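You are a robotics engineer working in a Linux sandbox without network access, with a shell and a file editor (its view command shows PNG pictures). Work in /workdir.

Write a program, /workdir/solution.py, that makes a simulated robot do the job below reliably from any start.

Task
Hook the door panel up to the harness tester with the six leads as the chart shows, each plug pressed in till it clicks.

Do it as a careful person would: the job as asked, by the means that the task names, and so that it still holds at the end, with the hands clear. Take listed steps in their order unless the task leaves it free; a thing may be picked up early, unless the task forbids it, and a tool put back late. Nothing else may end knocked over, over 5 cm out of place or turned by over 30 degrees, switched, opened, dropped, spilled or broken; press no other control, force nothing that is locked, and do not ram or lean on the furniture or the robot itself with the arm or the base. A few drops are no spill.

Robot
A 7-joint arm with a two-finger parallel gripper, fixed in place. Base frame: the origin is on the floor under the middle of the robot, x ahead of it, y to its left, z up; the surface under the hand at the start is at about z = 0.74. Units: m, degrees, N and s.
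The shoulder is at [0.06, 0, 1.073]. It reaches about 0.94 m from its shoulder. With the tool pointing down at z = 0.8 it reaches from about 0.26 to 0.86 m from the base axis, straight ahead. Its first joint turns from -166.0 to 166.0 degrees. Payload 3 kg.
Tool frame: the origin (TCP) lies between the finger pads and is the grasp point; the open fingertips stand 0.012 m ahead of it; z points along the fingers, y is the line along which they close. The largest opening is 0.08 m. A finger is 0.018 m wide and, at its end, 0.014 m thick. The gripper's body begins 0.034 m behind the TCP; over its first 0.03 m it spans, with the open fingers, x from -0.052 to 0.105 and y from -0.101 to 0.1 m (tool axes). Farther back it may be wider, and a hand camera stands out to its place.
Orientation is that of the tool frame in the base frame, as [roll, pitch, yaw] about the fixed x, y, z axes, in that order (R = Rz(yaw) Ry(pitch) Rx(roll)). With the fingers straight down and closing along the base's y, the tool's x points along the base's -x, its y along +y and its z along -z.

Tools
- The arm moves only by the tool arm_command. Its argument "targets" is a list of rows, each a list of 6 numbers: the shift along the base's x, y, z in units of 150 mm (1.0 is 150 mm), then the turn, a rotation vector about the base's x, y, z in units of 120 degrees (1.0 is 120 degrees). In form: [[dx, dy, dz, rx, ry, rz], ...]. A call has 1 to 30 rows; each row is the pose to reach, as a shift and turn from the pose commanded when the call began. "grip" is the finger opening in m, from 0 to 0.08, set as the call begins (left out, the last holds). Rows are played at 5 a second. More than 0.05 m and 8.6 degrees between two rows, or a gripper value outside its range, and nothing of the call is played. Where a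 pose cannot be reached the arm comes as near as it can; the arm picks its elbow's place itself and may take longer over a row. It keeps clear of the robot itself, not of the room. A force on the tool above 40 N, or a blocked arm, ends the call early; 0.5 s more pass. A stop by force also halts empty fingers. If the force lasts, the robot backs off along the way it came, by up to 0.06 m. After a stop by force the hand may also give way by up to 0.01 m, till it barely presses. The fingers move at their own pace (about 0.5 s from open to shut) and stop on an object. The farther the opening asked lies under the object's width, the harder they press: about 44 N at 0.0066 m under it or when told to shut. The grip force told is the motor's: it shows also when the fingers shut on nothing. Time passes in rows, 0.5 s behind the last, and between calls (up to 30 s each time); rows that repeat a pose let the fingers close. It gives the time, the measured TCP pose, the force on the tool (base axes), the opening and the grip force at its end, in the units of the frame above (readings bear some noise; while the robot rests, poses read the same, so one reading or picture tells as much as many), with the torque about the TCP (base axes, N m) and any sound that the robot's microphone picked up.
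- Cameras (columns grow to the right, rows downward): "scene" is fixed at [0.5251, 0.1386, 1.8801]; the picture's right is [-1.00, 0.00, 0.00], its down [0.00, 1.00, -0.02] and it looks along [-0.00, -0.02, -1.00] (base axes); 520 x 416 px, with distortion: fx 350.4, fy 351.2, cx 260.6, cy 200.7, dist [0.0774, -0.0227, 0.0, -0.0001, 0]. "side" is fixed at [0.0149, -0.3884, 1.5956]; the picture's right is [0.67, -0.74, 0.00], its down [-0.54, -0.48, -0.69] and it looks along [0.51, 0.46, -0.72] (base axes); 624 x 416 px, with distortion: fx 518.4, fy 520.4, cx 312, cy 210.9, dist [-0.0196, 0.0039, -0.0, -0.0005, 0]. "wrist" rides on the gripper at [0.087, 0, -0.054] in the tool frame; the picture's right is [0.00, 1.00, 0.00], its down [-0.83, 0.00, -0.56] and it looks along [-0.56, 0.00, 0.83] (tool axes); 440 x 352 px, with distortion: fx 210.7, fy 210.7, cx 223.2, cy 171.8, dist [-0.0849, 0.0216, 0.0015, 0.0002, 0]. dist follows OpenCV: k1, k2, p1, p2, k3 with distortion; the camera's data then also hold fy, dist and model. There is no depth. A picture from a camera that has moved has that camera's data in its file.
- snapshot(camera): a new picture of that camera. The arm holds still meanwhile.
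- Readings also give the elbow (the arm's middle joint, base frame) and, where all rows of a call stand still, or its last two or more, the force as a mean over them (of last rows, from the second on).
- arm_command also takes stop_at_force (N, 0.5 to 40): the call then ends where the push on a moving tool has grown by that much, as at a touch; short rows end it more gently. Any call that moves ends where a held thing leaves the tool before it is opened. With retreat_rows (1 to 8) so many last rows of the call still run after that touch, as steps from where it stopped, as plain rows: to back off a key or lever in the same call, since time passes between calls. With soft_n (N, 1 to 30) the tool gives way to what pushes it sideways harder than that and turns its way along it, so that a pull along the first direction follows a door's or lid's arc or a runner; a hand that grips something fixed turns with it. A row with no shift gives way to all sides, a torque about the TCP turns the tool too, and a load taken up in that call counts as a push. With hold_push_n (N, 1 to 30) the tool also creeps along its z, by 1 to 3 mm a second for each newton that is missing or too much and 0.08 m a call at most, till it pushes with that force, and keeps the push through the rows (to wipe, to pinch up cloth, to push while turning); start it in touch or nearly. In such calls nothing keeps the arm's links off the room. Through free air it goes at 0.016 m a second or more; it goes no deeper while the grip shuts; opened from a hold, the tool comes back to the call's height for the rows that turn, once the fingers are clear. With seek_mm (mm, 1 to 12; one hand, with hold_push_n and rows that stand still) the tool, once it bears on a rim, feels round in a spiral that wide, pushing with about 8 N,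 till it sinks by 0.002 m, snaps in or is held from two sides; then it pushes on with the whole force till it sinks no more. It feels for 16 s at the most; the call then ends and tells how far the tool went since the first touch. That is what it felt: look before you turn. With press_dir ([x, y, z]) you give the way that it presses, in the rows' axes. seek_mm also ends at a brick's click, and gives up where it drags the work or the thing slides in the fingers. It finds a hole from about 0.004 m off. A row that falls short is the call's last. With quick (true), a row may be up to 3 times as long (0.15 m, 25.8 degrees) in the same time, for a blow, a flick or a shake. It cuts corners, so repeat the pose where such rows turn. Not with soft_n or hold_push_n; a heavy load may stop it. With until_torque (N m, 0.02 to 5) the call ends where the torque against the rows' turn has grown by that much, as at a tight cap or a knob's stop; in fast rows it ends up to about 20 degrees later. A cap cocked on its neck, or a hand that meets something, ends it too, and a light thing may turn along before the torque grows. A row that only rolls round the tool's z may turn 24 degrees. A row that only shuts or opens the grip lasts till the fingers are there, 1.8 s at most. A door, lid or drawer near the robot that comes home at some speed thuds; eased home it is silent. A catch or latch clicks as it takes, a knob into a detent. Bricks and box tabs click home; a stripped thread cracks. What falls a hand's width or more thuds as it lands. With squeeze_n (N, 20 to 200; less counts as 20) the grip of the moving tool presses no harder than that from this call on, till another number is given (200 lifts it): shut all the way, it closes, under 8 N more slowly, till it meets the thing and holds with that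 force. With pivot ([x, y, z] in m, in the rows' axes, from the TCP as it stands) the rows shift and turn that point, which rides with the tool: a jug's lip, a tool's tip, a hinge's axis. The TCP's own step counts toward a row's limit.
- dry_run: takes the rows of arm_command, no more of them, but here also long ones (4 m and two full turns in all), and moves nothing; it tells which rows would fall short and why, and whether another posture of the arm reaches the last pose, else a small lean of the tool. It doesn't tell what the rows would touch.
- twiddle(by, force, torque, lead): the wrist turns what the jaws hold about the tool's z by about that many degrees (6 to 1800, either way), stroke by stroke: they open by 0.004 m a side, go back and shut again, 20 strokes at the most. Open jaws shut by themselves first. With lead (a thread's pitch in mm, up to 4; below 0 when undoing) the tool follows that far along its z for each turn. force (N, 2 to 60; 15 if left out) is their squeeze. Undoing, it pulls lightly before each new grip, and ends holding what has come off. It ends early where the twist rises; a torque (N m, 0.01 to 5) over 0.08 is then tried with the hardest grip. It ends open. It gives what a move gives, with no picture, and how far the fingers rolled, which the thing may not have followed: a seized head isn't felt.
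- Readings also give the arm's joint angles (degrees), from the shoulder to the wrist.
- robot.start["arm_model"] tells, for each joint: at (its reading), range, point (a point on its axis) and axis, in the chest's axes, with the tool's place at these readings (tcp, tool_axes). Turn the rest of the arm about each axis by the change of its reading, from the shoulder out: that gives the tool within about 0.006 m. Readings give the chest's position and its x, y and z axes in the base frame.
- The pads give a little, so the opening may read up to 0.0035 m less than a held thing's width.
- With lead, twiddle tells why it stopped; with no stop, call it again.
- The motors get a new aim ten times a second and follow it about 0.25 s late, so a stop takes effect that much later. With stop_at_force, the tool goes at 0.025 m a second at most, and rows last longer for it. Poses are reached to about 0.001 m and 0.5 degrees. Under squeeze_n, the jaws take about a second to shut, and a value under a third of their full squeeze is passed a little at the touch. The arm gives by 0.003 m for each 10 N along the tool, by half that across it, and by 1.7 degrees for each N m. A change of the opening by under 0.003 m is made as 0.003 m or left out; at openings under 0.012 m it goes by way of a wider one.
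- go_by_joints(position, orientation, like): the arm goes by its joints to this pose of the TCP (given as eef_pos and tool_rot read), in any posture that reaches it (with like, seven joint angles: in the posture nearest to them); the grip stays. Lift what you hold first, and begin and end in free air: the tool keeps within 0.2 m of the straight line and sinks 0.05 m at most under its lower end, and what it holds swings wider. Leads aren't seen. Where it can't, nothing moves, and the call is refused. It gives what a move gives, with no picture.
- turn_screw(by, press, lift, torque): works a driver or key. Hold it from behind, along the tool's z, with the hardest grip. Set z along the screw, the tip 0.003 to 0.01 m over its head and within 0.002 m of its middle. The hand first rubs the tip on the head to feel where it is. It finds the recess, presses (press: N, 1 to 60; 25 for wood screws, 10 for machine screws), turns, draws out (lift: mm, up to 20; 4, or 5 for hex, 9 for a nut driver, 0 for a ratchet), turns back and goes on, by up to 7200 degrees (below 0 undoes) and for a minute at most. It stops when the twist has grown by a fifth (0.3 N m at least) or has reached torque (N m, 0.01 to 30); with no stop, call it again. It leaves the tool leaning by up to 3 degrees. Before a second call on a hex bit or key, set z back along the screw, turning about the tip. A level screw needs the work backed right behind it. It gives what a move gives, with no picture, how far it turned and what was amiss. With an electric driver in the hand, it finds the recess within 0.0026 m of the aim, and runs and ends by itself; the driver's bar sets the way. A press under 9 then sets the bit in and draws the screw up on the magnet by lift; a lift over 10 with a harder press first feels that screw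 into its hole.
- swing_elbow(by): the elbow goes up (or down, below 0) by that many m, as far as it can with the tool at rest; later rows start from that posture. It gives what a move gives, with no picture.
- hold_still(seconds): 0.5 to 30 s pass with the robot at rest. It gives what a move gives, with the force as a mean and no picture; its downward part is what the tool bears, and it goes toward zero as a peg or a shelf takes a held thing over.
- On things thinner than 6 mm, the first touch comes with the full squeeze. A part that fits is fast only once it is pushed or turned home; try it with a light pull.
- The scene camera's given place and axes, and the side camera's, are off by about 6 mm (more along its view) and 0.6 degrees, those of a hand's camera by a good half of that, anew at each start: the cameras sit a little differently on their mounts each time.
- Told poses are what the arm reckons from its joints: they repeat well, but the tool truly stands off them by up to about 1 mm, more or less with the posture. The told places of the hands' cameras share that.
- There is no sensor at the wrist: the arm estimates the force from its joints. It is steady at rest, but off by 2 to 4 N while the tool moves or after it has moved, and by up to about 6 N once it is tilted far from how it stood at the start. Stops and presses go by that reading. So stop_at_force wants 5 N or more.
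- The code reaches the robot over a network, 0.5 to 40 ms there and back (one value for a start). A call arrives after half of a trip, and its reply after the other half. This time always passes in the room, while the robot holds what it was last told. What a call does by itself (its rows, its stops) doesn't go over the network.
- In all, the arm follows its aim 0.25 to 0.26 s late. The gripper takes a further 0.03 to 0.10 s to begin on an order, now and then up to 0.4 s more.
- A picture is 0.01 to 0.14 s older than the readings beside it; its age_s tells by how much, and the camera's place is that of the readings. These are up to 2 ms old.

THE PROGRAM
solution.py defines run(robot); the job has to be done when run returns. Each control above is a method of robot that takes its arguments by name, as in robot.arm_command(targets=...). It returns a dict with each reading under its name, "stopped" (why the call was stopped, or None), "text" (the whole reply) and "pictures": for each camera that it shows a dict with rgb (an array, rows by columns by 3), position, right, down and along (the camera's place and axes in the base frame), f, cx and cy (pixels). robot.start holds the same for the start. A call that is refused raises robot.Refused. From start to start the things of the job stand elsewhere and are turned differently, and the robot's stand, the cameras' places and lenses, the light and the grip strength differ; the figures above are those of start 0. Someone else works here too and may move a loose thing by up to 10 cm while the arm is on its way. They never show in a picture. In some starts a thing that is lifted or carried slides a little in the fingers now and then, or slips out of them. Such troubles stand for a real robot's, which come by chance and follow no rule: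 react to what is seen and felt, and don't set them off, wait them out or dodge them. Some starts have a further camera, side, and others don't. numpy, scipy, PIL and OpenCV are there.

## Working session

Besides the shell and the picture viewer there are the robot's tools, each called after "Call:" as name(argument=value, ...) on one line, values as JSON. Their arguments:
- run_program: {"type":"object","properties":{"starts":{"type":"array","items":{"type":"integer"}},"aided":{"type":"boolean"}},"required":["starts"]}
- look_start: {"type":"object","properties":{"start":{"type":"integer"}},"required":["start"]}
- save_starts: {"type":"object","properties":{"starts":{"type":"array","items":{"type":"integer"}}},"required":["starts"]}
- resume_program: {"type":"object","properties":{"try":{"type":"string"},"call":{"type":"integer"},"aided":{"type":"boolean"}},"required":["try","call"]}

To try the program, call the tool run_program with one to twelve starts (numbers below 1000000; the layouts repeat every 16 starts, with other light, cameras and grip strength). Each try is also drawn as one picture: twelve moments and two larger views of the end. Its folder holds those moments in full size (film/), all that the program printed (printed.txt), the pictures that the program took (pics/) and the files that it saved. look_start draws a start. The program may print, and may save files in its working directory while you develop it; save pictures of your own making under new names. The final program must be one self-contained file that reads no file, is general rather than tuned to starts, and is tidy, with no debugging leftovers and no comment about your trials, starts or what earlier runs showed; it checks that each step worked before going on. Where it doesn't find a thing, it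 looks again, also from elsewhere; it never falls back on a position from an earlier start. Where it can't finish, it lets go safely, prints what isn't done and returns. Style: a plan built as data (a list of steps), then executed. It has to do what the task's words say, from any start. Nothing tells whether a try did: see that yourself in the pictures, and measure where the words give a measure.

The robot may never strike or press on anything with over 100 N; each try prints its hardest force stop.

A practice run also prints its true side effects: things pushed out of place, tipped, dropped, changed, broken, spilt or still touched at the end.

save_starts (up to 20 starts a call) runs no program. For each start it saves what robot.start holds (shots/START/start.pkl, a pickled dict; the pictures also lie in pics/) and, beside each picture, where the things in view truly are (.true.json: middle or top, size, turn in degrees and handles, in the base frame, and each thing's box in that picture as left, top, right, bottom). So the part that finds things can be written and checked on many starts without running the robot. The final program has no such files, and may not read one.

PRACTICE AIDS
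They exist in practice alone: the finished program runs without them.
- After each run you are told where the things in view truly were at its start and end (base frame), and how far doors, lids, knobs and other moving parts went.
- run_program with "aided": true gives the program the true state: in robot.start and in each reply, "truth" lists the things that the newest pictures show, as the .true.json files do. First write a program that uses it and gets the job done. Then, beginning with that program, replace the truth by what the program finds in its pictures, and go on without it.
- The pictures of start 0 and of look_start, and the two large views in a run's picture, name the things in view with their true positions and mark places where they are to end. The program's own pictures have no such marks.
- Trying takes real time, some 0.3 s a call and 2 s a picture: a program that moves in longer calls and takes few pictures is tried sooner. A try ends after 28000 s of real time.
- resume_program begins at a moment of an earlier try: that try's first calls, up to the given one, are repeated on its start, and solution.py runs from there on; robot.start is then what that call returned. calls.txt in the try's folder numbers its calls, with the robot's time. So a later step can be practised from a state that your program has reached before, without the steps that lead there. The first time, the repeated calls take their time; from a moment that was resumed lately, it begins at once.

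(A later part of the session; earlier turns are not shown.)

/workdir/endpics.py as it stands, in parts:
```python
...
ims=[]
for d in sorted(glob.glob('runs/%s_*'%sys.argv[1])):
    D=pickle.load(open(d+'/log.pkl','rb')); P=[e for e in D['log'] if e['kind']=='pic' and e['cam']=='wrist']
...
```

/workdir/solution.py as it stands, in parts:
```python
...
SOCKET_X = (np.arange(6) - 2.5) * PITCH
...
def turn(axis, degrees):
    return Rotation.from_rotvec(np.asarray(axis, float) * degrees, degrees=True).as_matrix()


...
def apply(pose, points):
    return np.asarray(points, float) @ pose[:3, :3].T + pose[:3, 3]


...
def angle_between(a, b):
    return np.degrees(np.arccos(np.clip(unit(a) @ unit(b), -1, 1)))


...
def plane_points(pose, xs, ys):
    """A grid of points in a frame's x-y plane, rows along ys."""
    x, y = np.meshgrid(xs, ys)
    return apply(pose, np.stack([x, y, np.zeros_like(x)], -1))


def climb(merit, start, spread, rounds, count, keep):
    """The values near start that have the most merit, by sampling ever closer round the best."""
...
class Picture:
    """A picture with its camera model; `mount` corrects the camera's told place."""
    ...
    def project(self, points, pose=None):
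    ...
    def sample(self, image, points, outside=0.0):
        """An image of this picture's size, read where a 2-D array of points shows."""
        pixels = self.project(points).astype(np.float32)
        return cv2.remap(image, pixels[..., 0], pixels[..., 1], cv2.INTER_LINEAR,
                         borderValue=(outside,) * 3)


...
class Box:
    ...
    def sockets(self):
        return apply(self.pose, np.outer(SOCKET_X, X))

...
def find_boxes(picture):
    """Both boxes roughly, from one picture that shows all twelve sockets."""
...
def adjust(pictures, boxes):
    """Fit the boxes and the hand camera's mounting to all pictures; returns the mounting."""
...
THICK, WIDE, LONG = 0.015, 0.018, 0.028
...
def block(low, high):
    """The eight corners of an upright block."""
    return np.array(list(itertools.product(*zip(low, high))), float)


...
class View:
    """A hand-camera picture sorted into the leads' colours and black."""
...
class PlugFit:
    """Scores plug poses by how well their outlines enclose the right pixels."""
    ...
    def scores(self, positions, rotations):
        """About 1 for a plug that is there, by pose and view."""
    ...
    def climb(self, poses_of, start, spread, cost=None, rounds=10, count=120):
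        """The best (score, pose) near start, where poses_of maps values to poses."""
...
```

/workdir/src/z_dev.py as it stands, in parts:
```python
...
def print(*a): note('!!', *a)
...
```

View /workdir/runs/066_start106/film.png

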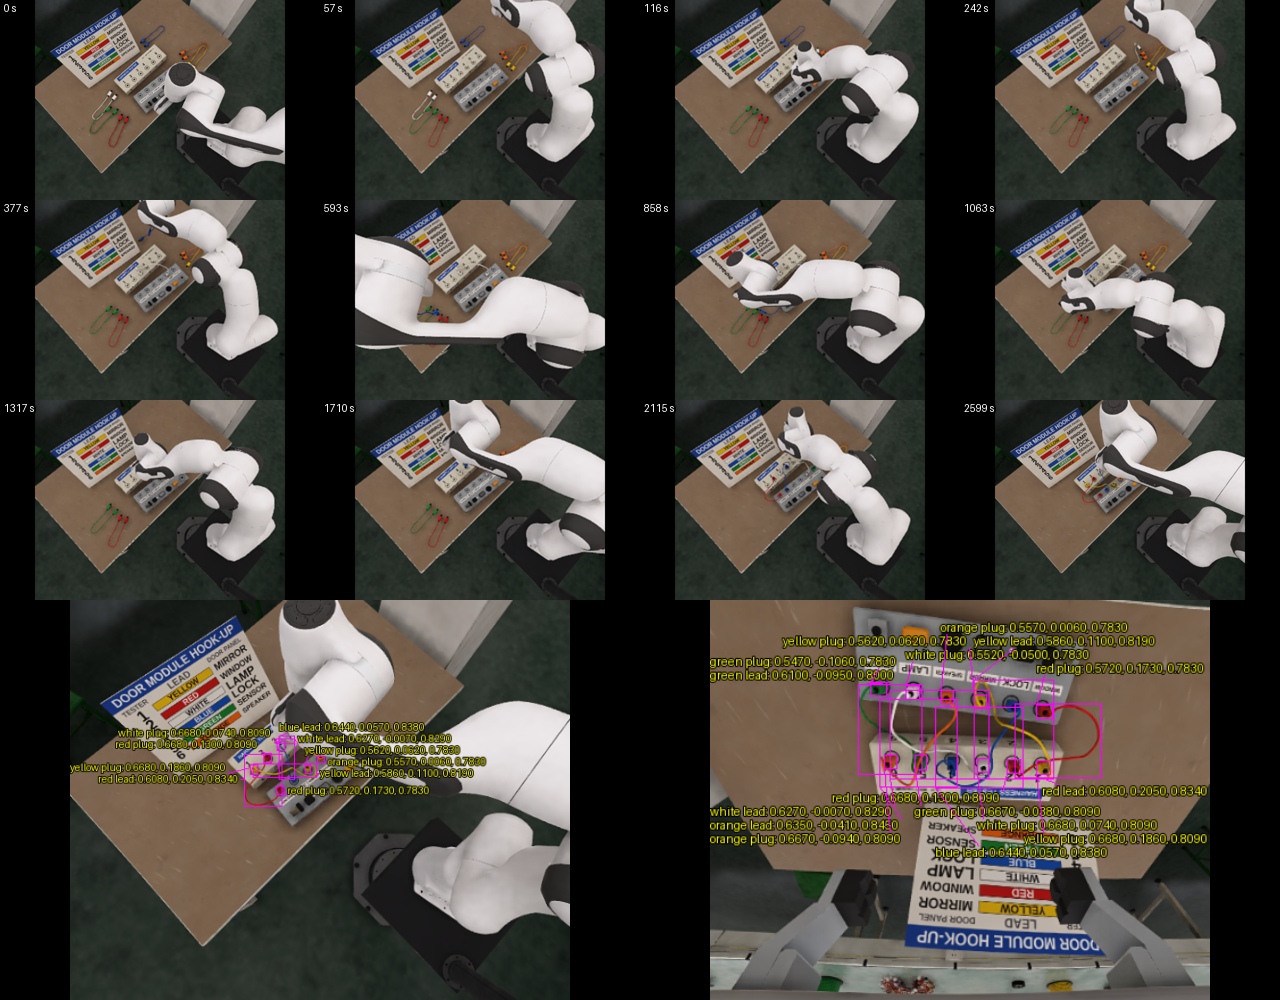

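```bash
cd /workdir && cat > endfinal.py <<'E'
# usage: endfinal.py run [first count] -> last wrist pictures of each start of a final-build run
import sys, glob, os, cv2, numpy as np
ds = sorted(glob.glob('runs/%s_*' % sys.argv[1]))
a, n = (int(sys.argv[2]), int(sys.argv[3])) if len(sys.argv) > 2 else (0, 12)
ims = []
for d in ds[a:a + n]:
    ps = sorted(glob.glob(d + '/pics/*_wrist.png'), key=lambda p: int(os.path.basename(p).split('_')[0]))
    for p in (ps[-4], ps[-3], ps[-1]):
        im = cv2.resize(cv2.imread(p)[:250], None, fx=1.4, fy=1.4, interpolation=cv2.INTER_CUBIC)
        cv2.putText(im, d[5:] + ' ' + os.path.basename(p), (3, 14), 0, 0.5, (0, 255, 255), 1); ims.append(im)
cv2.imwrite('v/end_%d.png' % a, np.vstack([np.hstack(ims[i:i + 3]) for i in range(0, len(ims), 3)]))
E
python endfinal.py 066 0 4; python endfinal.py 066 4 4; python endfinal.py 066 8 4; ls v/end_*
```

```text
v/end_0.png
v/end_4.png
v/end_8.png
```

View /workdir/v/end_0.png

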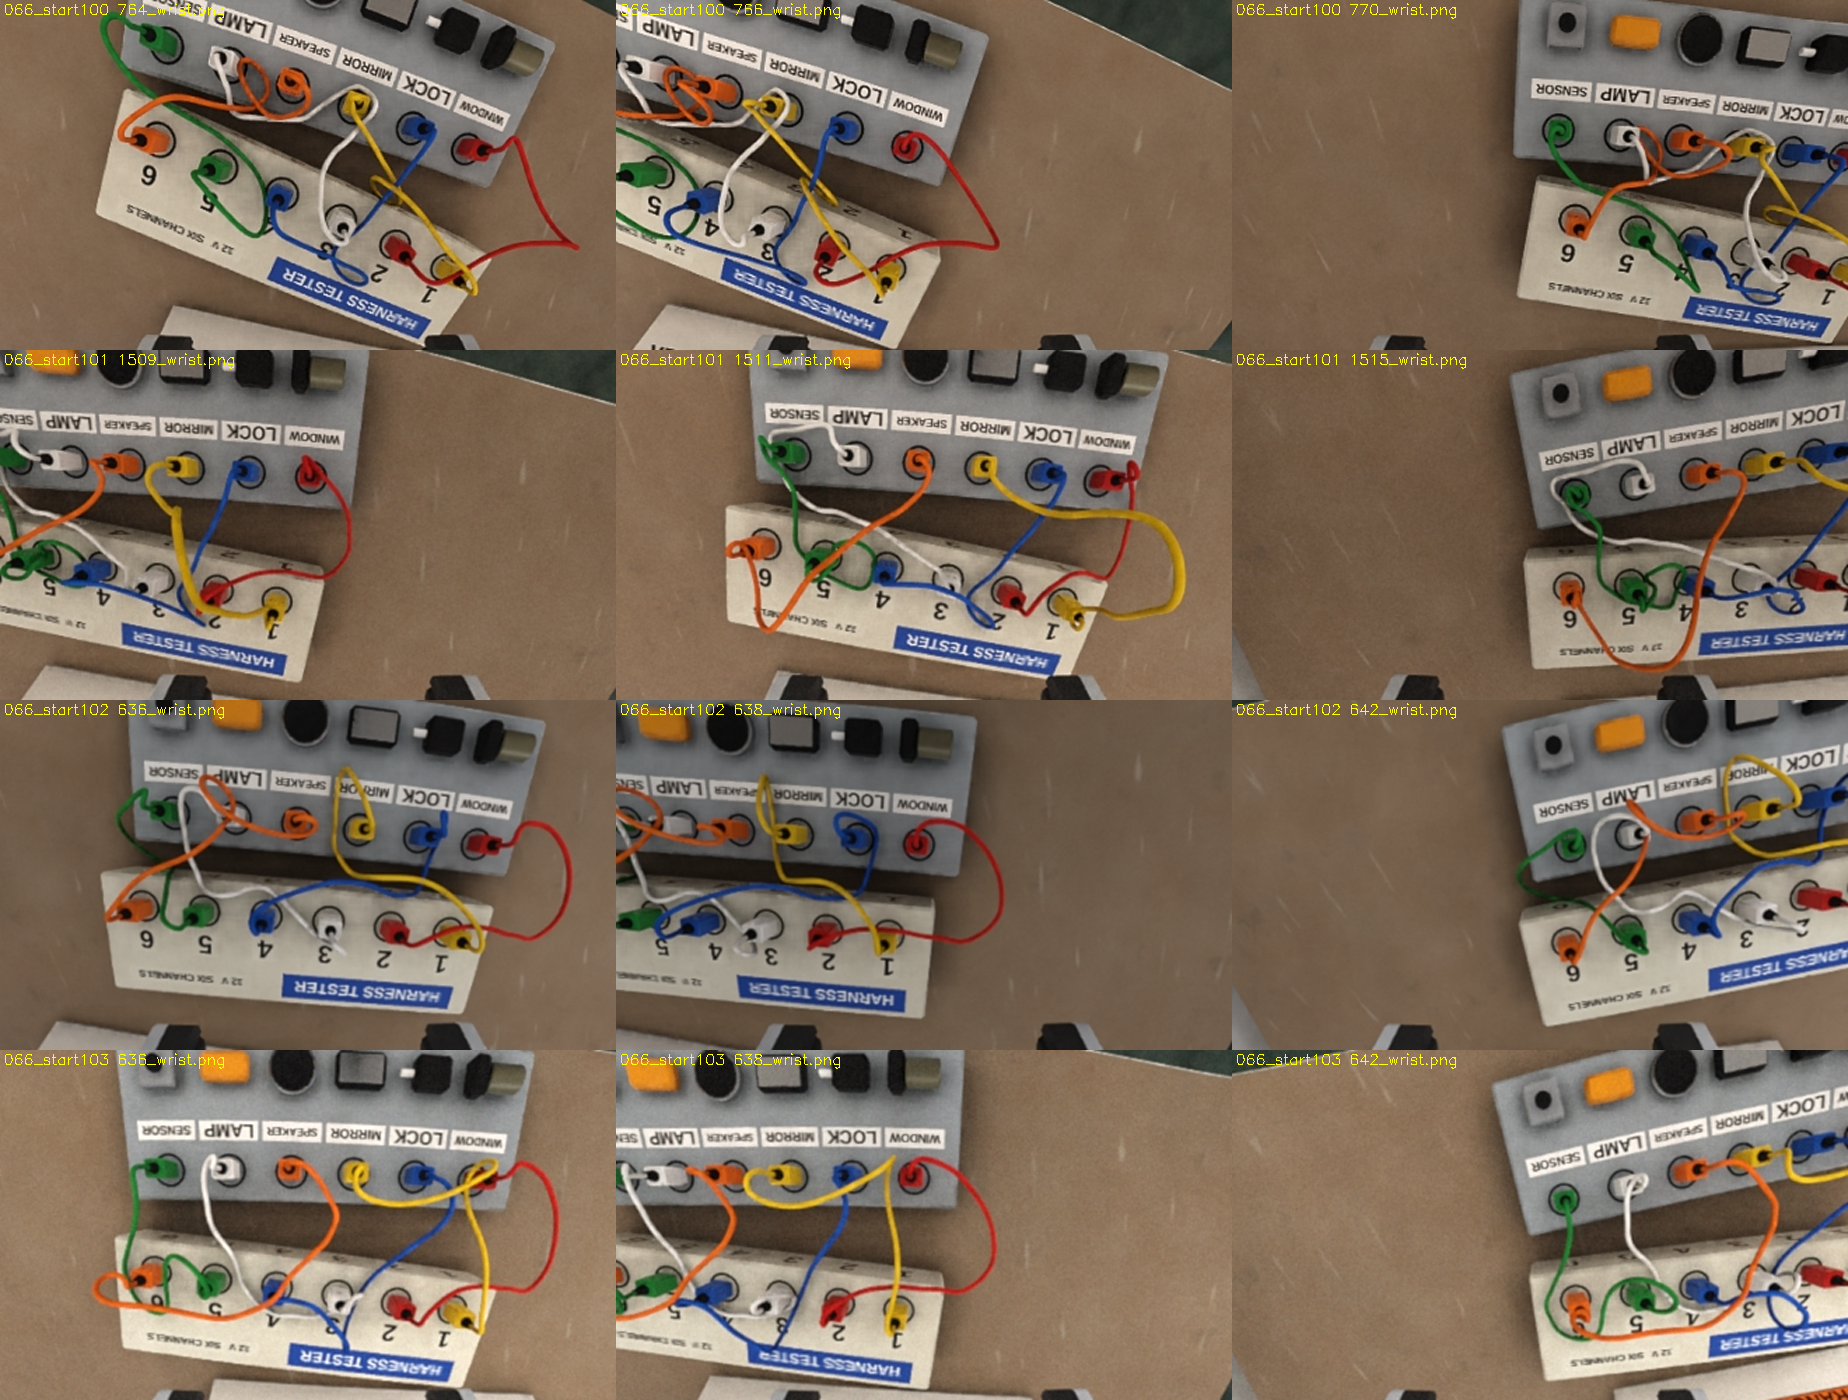

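View /workdir/v/end_4.png

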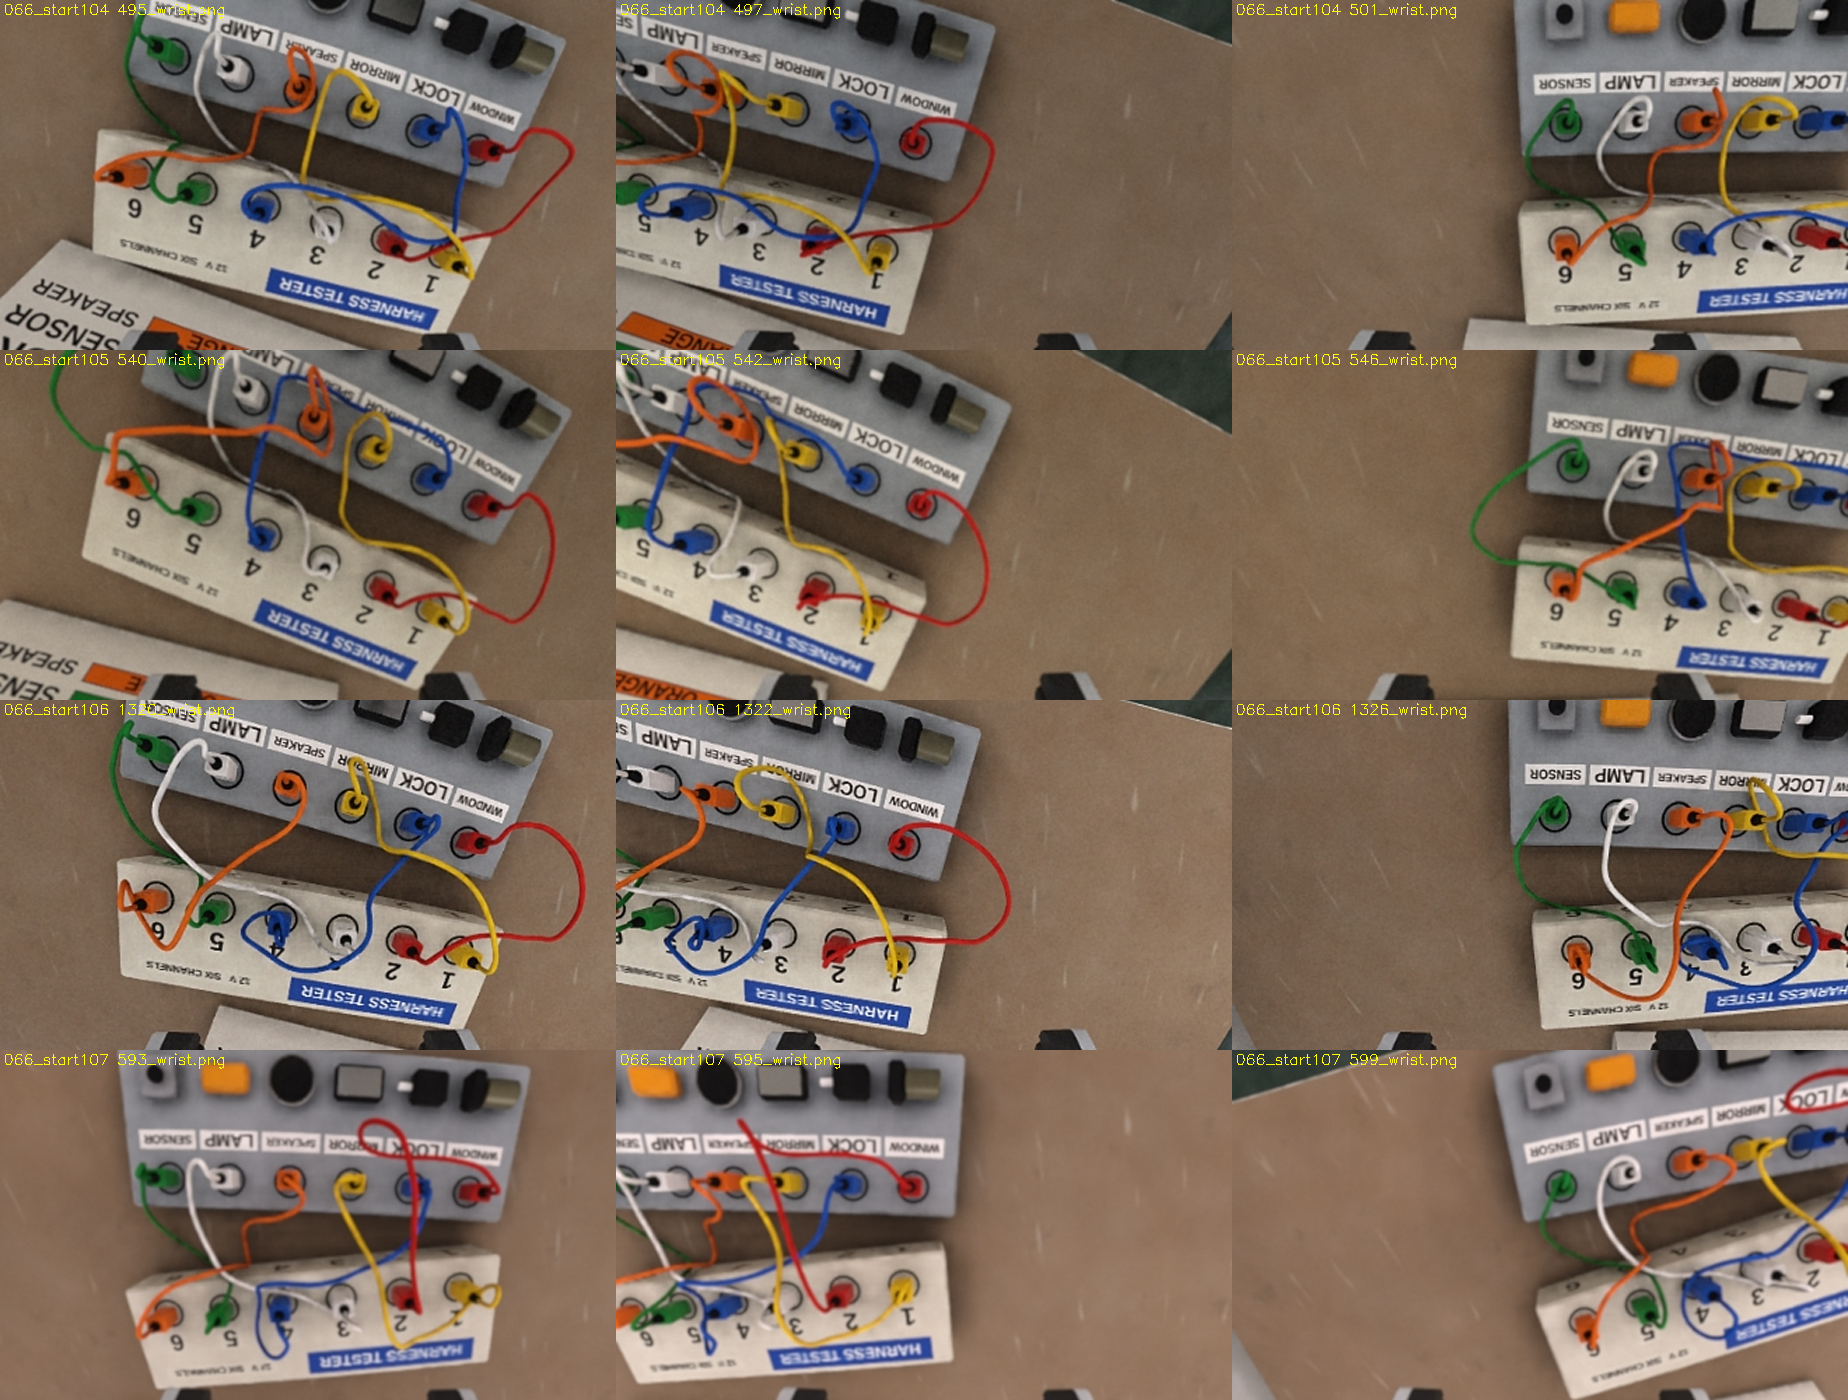

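View /workdir/v/end_8.png

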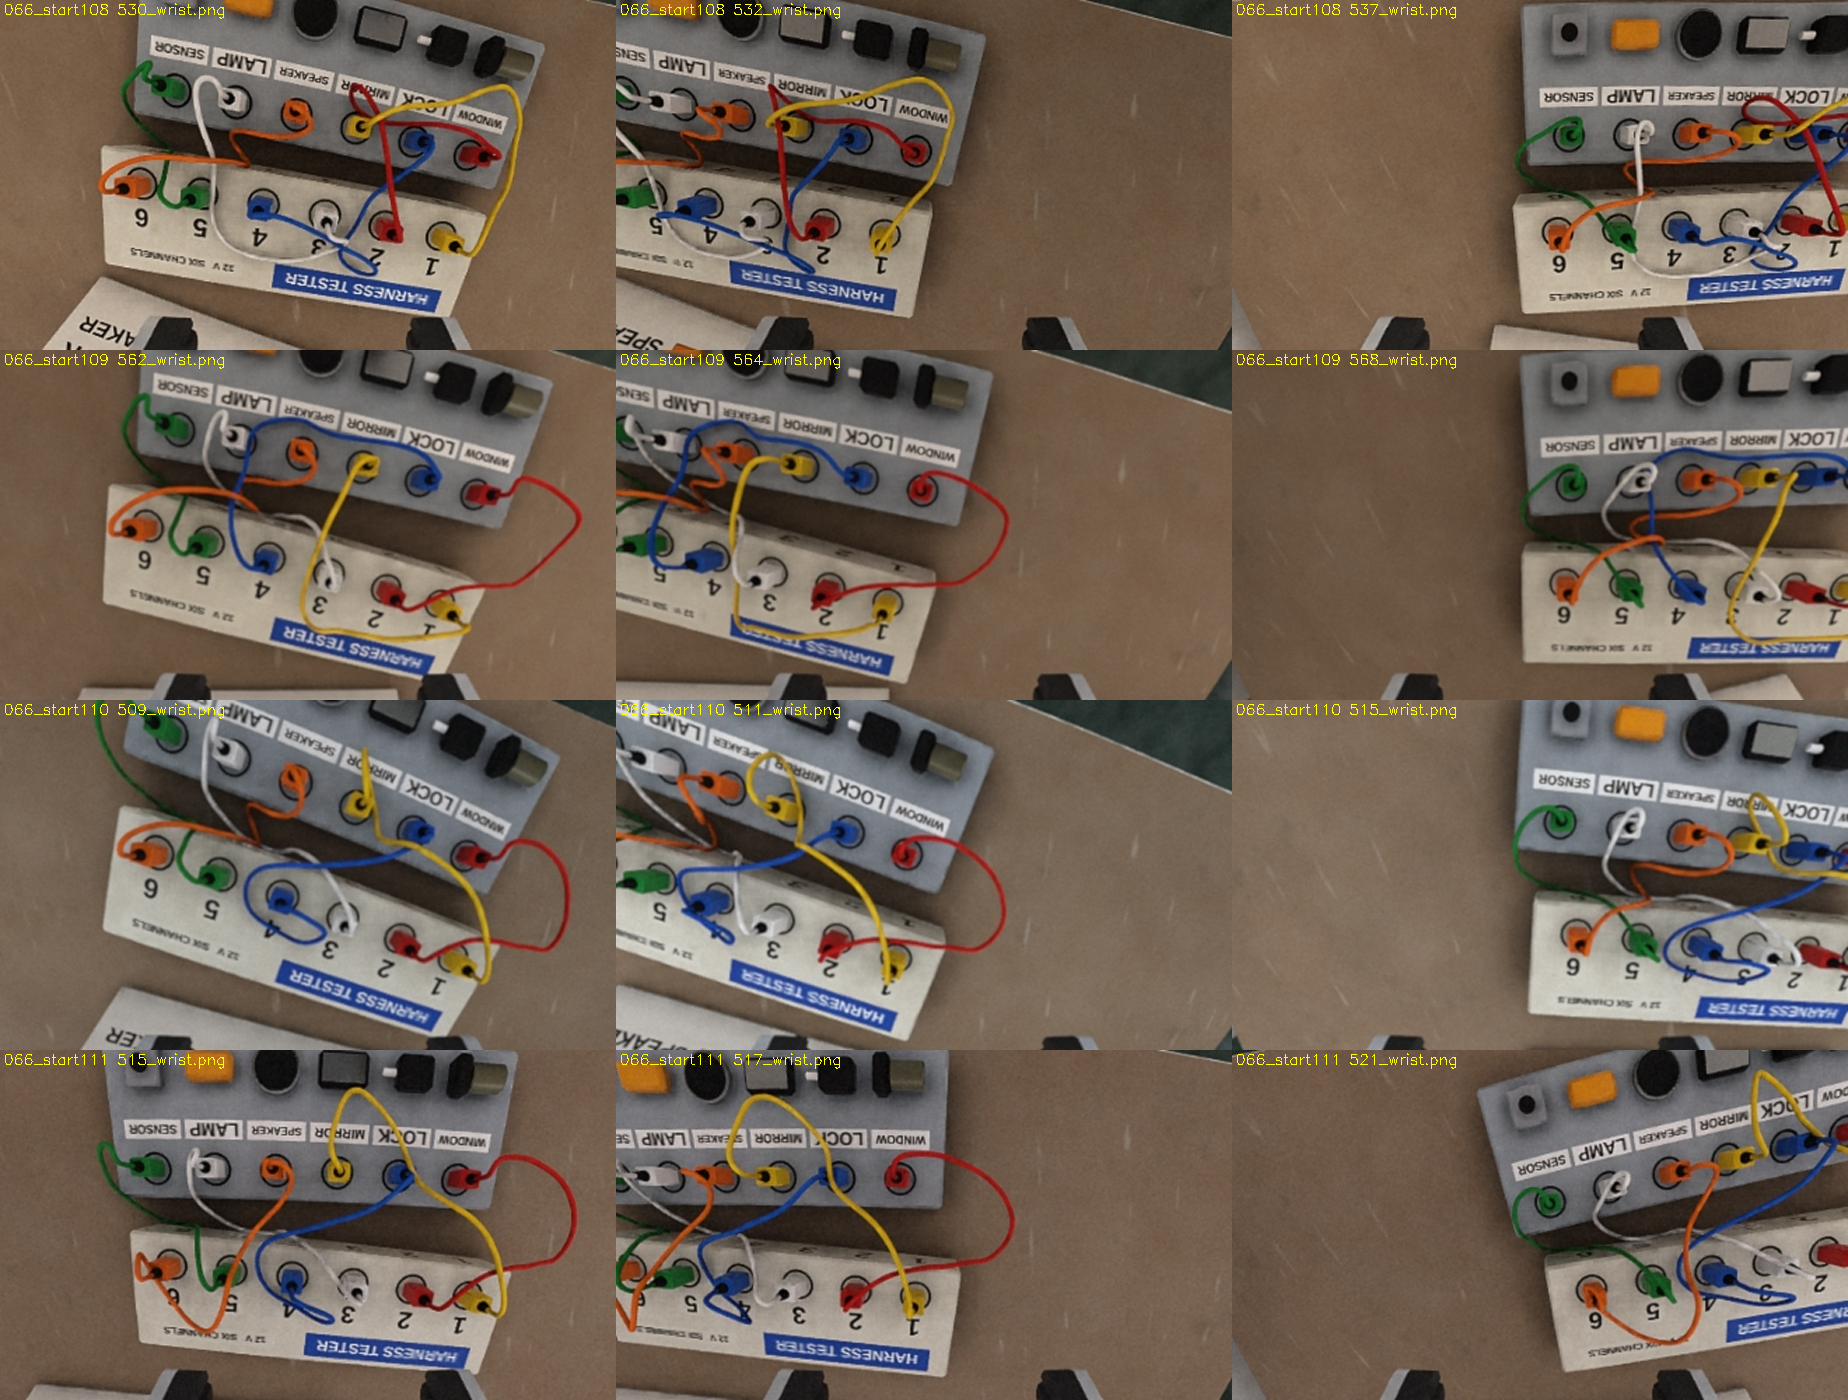

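```bash
cd /workdir && cat > t_blue.py <<'E'
# height of every plug over its seat in the last inspection pictures of a final-build run
import sys, glob, os, json
import numpy as np, cv2
from solution import *
def load(p, mount=np.eye(4)):
    d = json.load(open(p[:-4] + '.json')); d['rgb'] = cv2.imread(p)[..., ::-1]
    return Picture(d, mount)
W = [('yellow', 0, 2), ('red', 1, 0), ('white', 2, 4), ('blue', 3, 1), ('green', 4, 5), ('orange', 5, 3)]
for d in sorted(glob.glob('runs/%s_*' % sys.argv[1])):
    ps = sorted((p for p in glob.glob(d + '/pics/*_wrist.png')), key=lambda p: int(os.path.basename(p).split('_')[0]))
    pics = [load(p) for p in ps[:12]]
    k = next(i for i in range(1, 8) if find_boxes(pics[i])) if not os.path.basename(ps[0]).startswith('00') or True else 0
    boxes = find_boxes(pics[k]); mount = adjust(pics[k:k + 6], boxes); tester, panel = boxes
    lab = pics[k + 5]
    paper = lab.sample(lab.rgb, plane_points(panel.pose, np.arange(-0.16, 0.16, 0.001), np.arange(-0.04, -0.027, 0.001))).reshape(-1, 3)
    white = paper[paper.sum(1) > np.percentile(paper.sum(1), 70)].mean(0); bal = white.mean() / white
    views = [View(load(p, mount), bal) for p in ps[-4:]]
    out = []
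    for colour, t, p in W:
        if colour == 'white': continue
        for box, i in ((tester, t), (panel, p)):
            use = [v for v in views if np.all((np.abs(v.picture.project(box.sockets[i] + Z * 0.02) - (220, 176)) < (200, 150)))]
            fit = PlugFit(use, colour); R = box.pose[:3, :3] @ turn(X, 180) @ turn(Z, 90)
            def poses_of(v): return box.sockets[i] + Z * LONG / 2 + v, np.tile(R, (len(v), 1, 1))
            s, pose = fit.climb(poses_of, (0, 0, 0), (0.001, 0.001, 0.004))
            out.append('%s%s %+.1f' % (colour[0], box.name[0].upper(), (pose[2, 3] - box.place[2] - LONG / 2) * 1000))
    print(d[5:], ' '.join(out), flush=True)
E
timeout 560 python t_blue.py 066
```

```text
066_start100 yT +6.2 yP +1.9 rT +0.2 rP -0.6 bT -0.6 bP +0.6 gT -2.6 gP -0.3 oT -0.1 oP +2.1
066_start101 yT -0.5 yP +1.0 rT -3.5 rP +2.7 bT -1.0 bP +5.2 gT -2.1 gP +2.1 oT +2.1 oP +1.5
066_start102 yT -1.1 yP +2.9 rT -3.1 rP -0.7 bT +2.8 bP +3.7 gT -2.3 gP +0.6 oT +3.0 oP +1.8
066_start103 yT -1.3 yP -0.1 rT -3.5 rP -0.4 bT -2.0 bP +0.9 gT -2.7 gP +0.2 oT +4.3 oP +2.0
066_start104 yT +7.1 yP -1.3 rT -6.7 rP -2.3 bT -1.2 bP +0.7 gT -3.2 gP -0.3 oT +2.8 oP +2.0
066_start105 yT -2.0 yP +0.9 rT -3.7 rP -3.8 bT -0.8 bP +0.3 gT -4.2 gP +0.7 oT +8.5 oP +1.0
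066_start106 yT +1.3 yP +2.5 rT -1.8 rP +0.6 bT +0.2 bP +0.6 gT -1.7 gP -1.1 oT +0.8 oP +2.1
066_start107 yT -3.1 yP +1.1 rT -2.0 rP +1.7 bT -3.3 bP -0.4 gT -2.6 gP +4.0 oT -3.2 oP -0.8
066_start108 yT -0.8 yP -4.3 rT -0.6 rP +4.2 bT -1.0 bP +1.9 gT -1.5 gP +2.1 oT -2.2 oP +2.5
066_start109 yT -2.9 yP -0.7 rT -1.7 rP -2.5 bT -2.7 bP +0.1 gT -4.1 gP +0.5 oT -1.2 oP +1.1
066_start110 yT -0.2 yP +0.1 rT -3.7 rP -0.7 bT +1.6 bP +1.4 gT -2.5 gP -0.0 oT -1.7 oP -0.8
066_start111 yT -1.4 yP +2.2 rT -2.9 rP +1.2 bT +0.1 bP -1.2 gT -1.1 gP -0.8 oT +1.3 oP +1.5
```

```bash
cd /workdir && cat > t_blue2.py <<'E'
# height of the blue and red plugs over their seats, by edges in the later close pictures of a final-build run
import sys, glob, os, json
import numpy as np, cv2
from solution import *
def load(p, mount=np.eye(4)):
    d = json.load(open(p[:-4] + '.json')); d['rgb'] = cv2.imread(p)[..., ::-1]
    return Picture(d, mount)
for d in sorted(glob.glob('runs/%s_*' % sys.argv[1])):
    ps = sorted(glob.glob(d + '/pics/*_wrist.png'), key=lambda p: int(os.path.basename(p).split('_')[0]))
    pics = [load(p) for p in ps[:12]]
    k = next(i for i in range(1, 8) if find_boxes(pics[i]))
    boxes = find_boxes(pics[k]); mount = adjust(pics[k:k + 6], boxes); tester, panel = boxes
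    lab = pics[k + 5]
    paper = lab.sample(lab.rgb, plane_points(panel.pose, np.arange(-0.16, 0.16, 0.001), np.arange(-0.04, -0.027, 0.001))).reshape(-1, 3)
    white = paper[paper.sum(1) > np.percentile(paper.sum(1), 70)].mean(0); bal = white.mean() / white
    late = [load(p, mount) for p in ps[-45:]]
    out = []
    for colour, box, i in (('blue', tester, 3), ('blue', panel, 1), ('red', tester, 1), ('red', panel, 0)):
        c = box.sockets[i] + Z * LONG / 2
        rises = np.arange(-0.005, 0.0101, 0.0002); total = 0; n = 0
        # the body's top outline and the sleeve's foot, against the colour, in every picture that shows the plug aslant
        for pic in late:
            sight = c - pic.pose[:3, 3]
            if np.linalg.norm(sight) > 0.24 or not 22 < angle_between(sight, -Z) < 62 or np.any(np.abs(pic.project(c) - (220, 176)) > (195, 150)): continue
            view = View(pic, bal)
            fit = PlugFit([view], colour); R = box.pose[:3, :3] @ turn(X, 180) @ turn(Z, 90)
            s = fit.scores(c + np.outer(rises, Z), np.tile(R, (len(rises), 1, 1)))[:, 0]
            if s.max() > 0.6: total = total + s; n += 1
        out.append('%s%s %s (%d)' % (colour[0], box.name[0].upper(), '%+.1f' % (rises[np.argmax(total)] * 1000) if n else '-', n))
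    print(d[5:], '  '.join(out), flush=True)
E
timeout 570 python t_blue2.py 066
```

```text
066_start100 bT - (0)  bP -0.4 (10)  rT - (0)  rP -1.2 (3)
066_start101 bT - (0)  bP +1.2 (1)  rT - (0)  rP - (0)
066_start102 bT +0.4 (2)  bP +0.6 (6)  rT - (0)  rP - (0)
066_start103 bT - (0)  bP -0.6 (2)  rT - (0)  rP -0.6 (1)
066_start104 bT +0.8 (3)  bP +3.0 (6)  rT - (0)  rP - (0)
066_start105 bT - (0)  bP - (0)  rT - (0)  rP - (0)
066_start106 bT +1.4 (5)  bP -0.6 (3)  rT - (0)  rP - (0)
066_start107 bT -0.8 (1)  bP -0.8 (2)  rT - (0)  rP -0.8 (1)
066_start108 bT -0.0 (2)  bP - (0)  rT - (0)  rP - (0)
066_start109 bT - (0)  bP -0.0 (2)  rT - (0)  rP -0.4 (1)
066_start110 bT +0.6 (4)  bP -0.6 (1)  rT - (0)  rP - (0)
066_start111 bT -2.2 (4)  bP - (0)  rT - (0)  rP - (0)
```

```bash
cd /workdir && cat > t_blue3.py <<'E'
import sys, glob, os, json
import numpy as np, cv2
from solution import *
def load(p, mount=np.eye(4)):
    d = json.load(open(p[:-4] + '.json')); d['rgb'] = cv2.imread(p)[..., ::-1]
    return Picture(d, mount)
rows = []
for n, which, i, back in ((104, 1, 1, 110), (101, 1, 1, 110), (102, 1, 1, 110), (102, 0, 3, 110), (106, 0, 3, 45), (106, 1, 1, 45)):
    d = 'runs/066_start%d' % n
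    ps = sorted(glob.glob(d + '/pics/*_wrist.png'), key=lambda p: int(os.path.basename(p).split('_')[0]))
    pics = [load(p) for p in ps[:12]]
    k = next(j for j in range(1, 8) if find_boxes(pics[j]))
    boxes = find_boxes(pics[k]); mount = adjust(pics[k:k + 6], boxes); box = boxes[which]
    c = box.sockets[i] + Z * LONG / 2; cand = []
    for p in ps[-min(back, 60):]:
        pic = load(p, mount); sight = c - pic.pose[:3, 3]
        if np.any(np.abs(pic.project(c) - (220, 176)) > (190, 145)): continue
        cand.append((np.sin(np.radians(angle_between(sight, -Z))) / np.linalg.norm(sight), p, pic))
    tiles = []
    for _, p, pic in sorted(cand, key=lambda x: -x[0])[:6]:
        u = pic.project(c); S = 280 / (0.075 * 210 / np.linalg.norm(c - pic.pose[:3, 3]))
        M = np.array([[S, 0, 140 - S * u[0]], [0, S, 140 - S * u[1]]])
        im = cv2.warpAffine(cv2.imread(p), M, (280, 280), flags=cv2.INTER_CUBIC)
        q = pic.project(apply(box.pose, block((SOCKET_X[i] - WIDE / 2, -THICK / 2, 0), (SOCKET_X[i] + WIDE / 2, THICK / 2, LONG)))) * S + M[:, 2]
        cv2.polylines(im, [cv2.convexHull(np.int32(np.rint(q)))], True, (0, 255, 255), 1)
        cv2.putText(im, '%d %s %s' % (n, box.name, os.path.basename(p)[:-10]), (3, 14), 0, 0.5, (255, 255, 255), 1); tiles.append(im)
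    rows.append(np.hstack(tiles + [np.zeros((280, 280, 3), np.uint8)] * (6 - len(tiles))))
cv2.imwrite('v/blue.png', np.vstack(rows))
E
python t_blue3.py
```

```text
(no output)
```

View /workdir/v/blue.png

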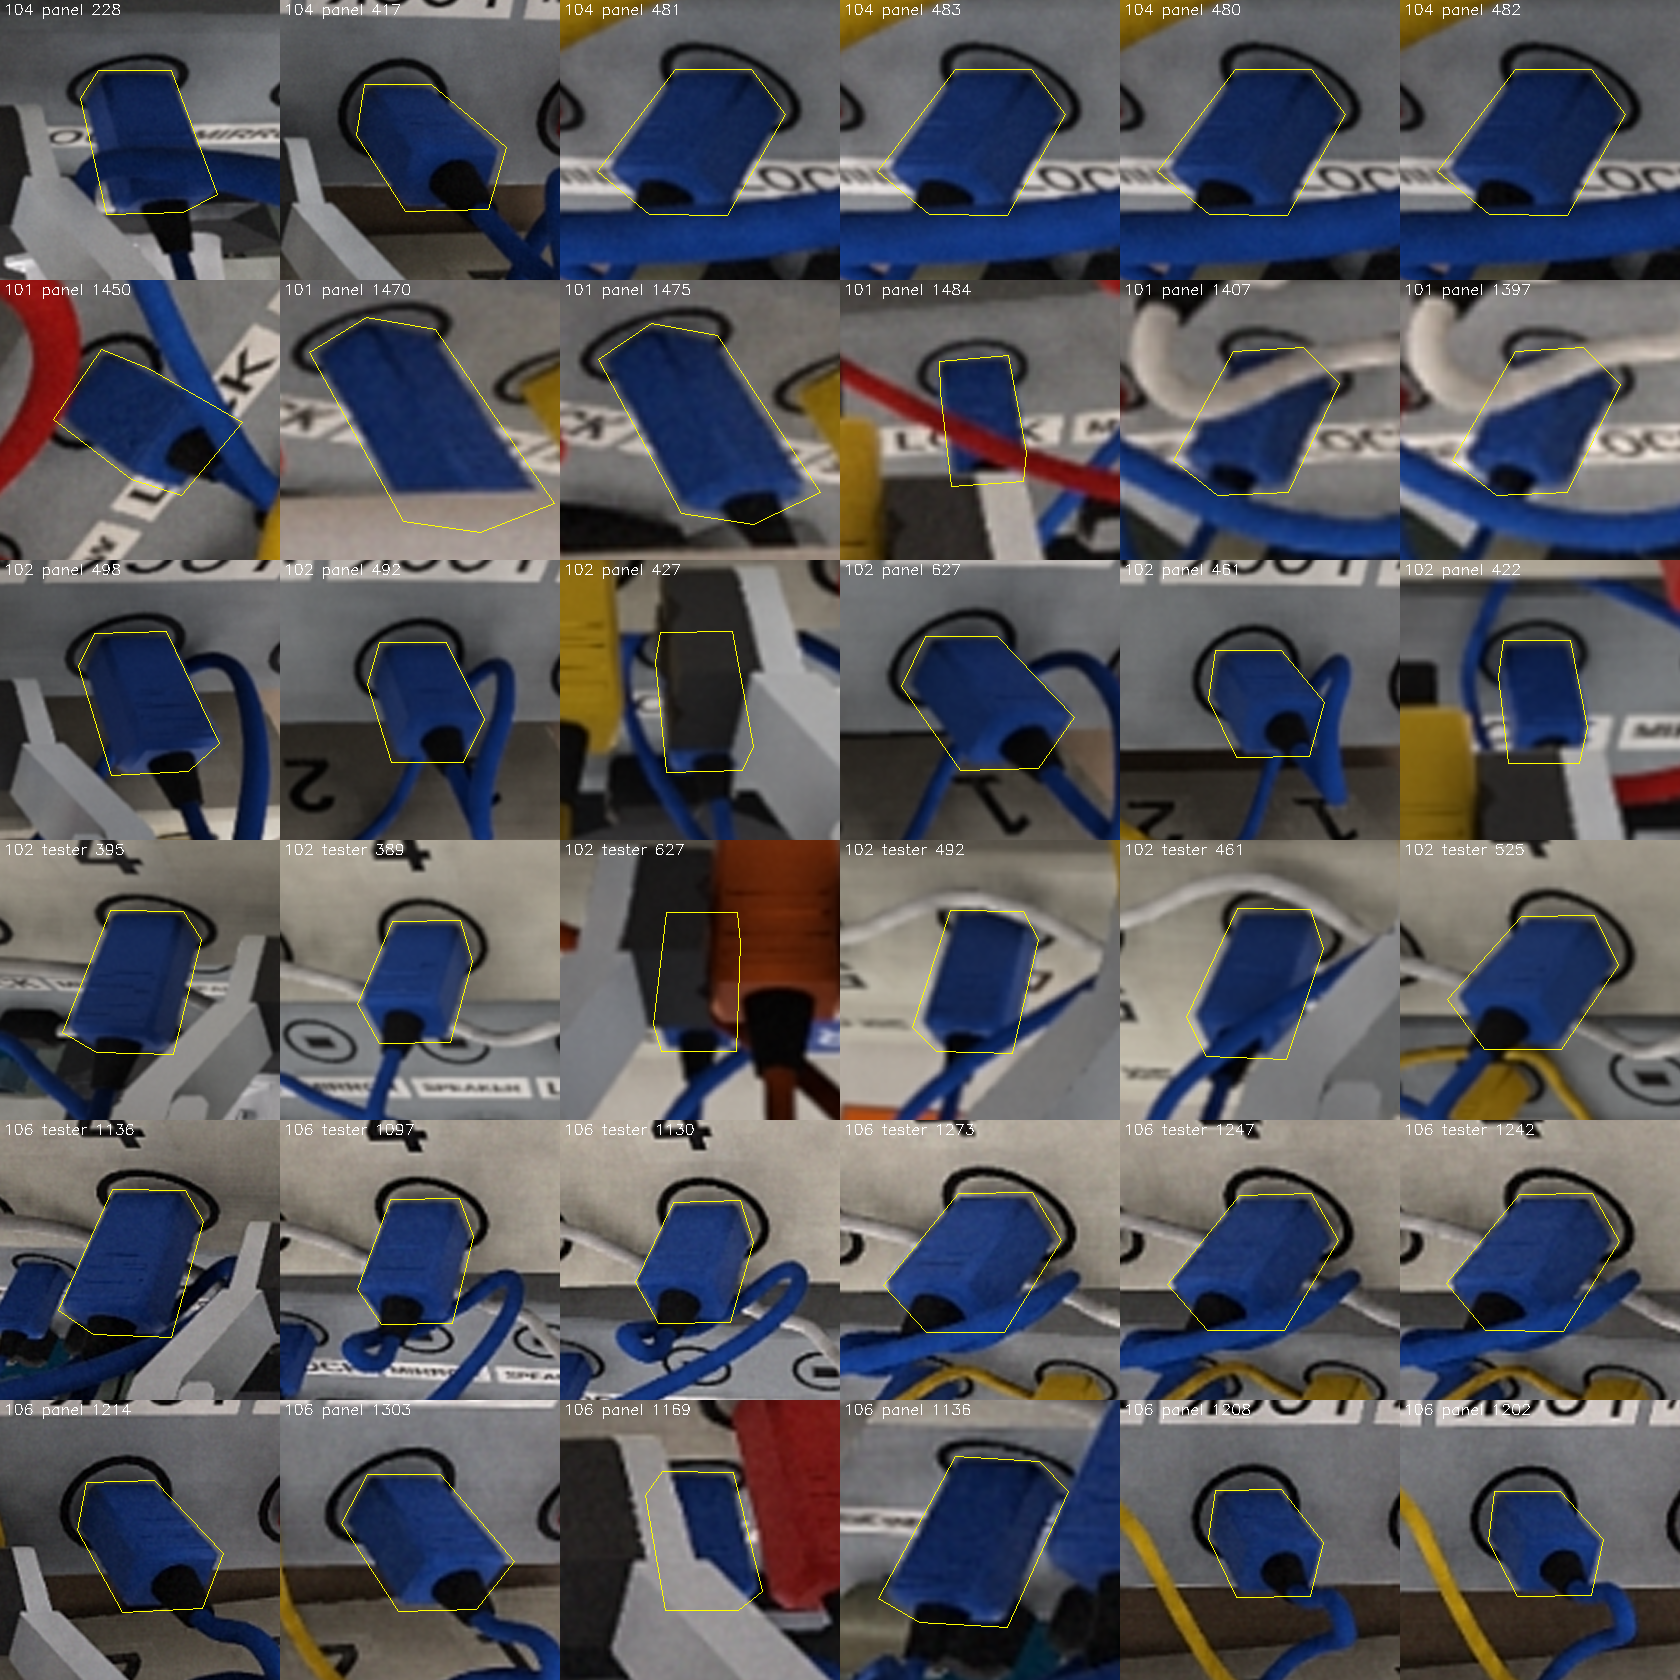

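```bash
cd /workdir && md5sum solution.py runs/066_start111/solution.py && grep -c "in the way" runs/066_*/printed.txt; grep -lE "left the tool|slipped out|turned in the fingers|held like this" runs/066_*/printed.txt; grep -E "shifted|come out|caught|Not done" runs/066_*/printed.txt
```

```text
085885f661df15f84dcee0a012f04c74  solution.py
085885f661df15f84dcee0a012f04c74  runs/066_start111/solution.py
runs/066_start100/printed.txt:3
runs/066_start101/printed.txt:1
runs/066_start102/printed.txt:0
runs/066_start103/printed.txt:3
runs/066_start104/printed.txt:0
runs/066_start105/printed.txt:0
runs/066_start106/printed.txt:4
runs/066_start107/printed.txt:2
runs/066_start108/printed.txt:1
runs/066_start109/printed.txt:0
runs/066_start110/printed.txt:0
runs/066_start111/printed.txt:0
runs/066_start101/printed.txt
runs/066_start102/printed.txt
runs/066_start106/printed.txt
runs/066_start107/printed.txt
runs/066_start100/printed.txt:blue lead into panel socket 2: the hand is caught in the leads
runs/066_start100/printed.txt:while putting the lead down: the hand is caught in the leads
runs/066_start101/printed.txt:the yellow plug has come out of tester socket 1
```

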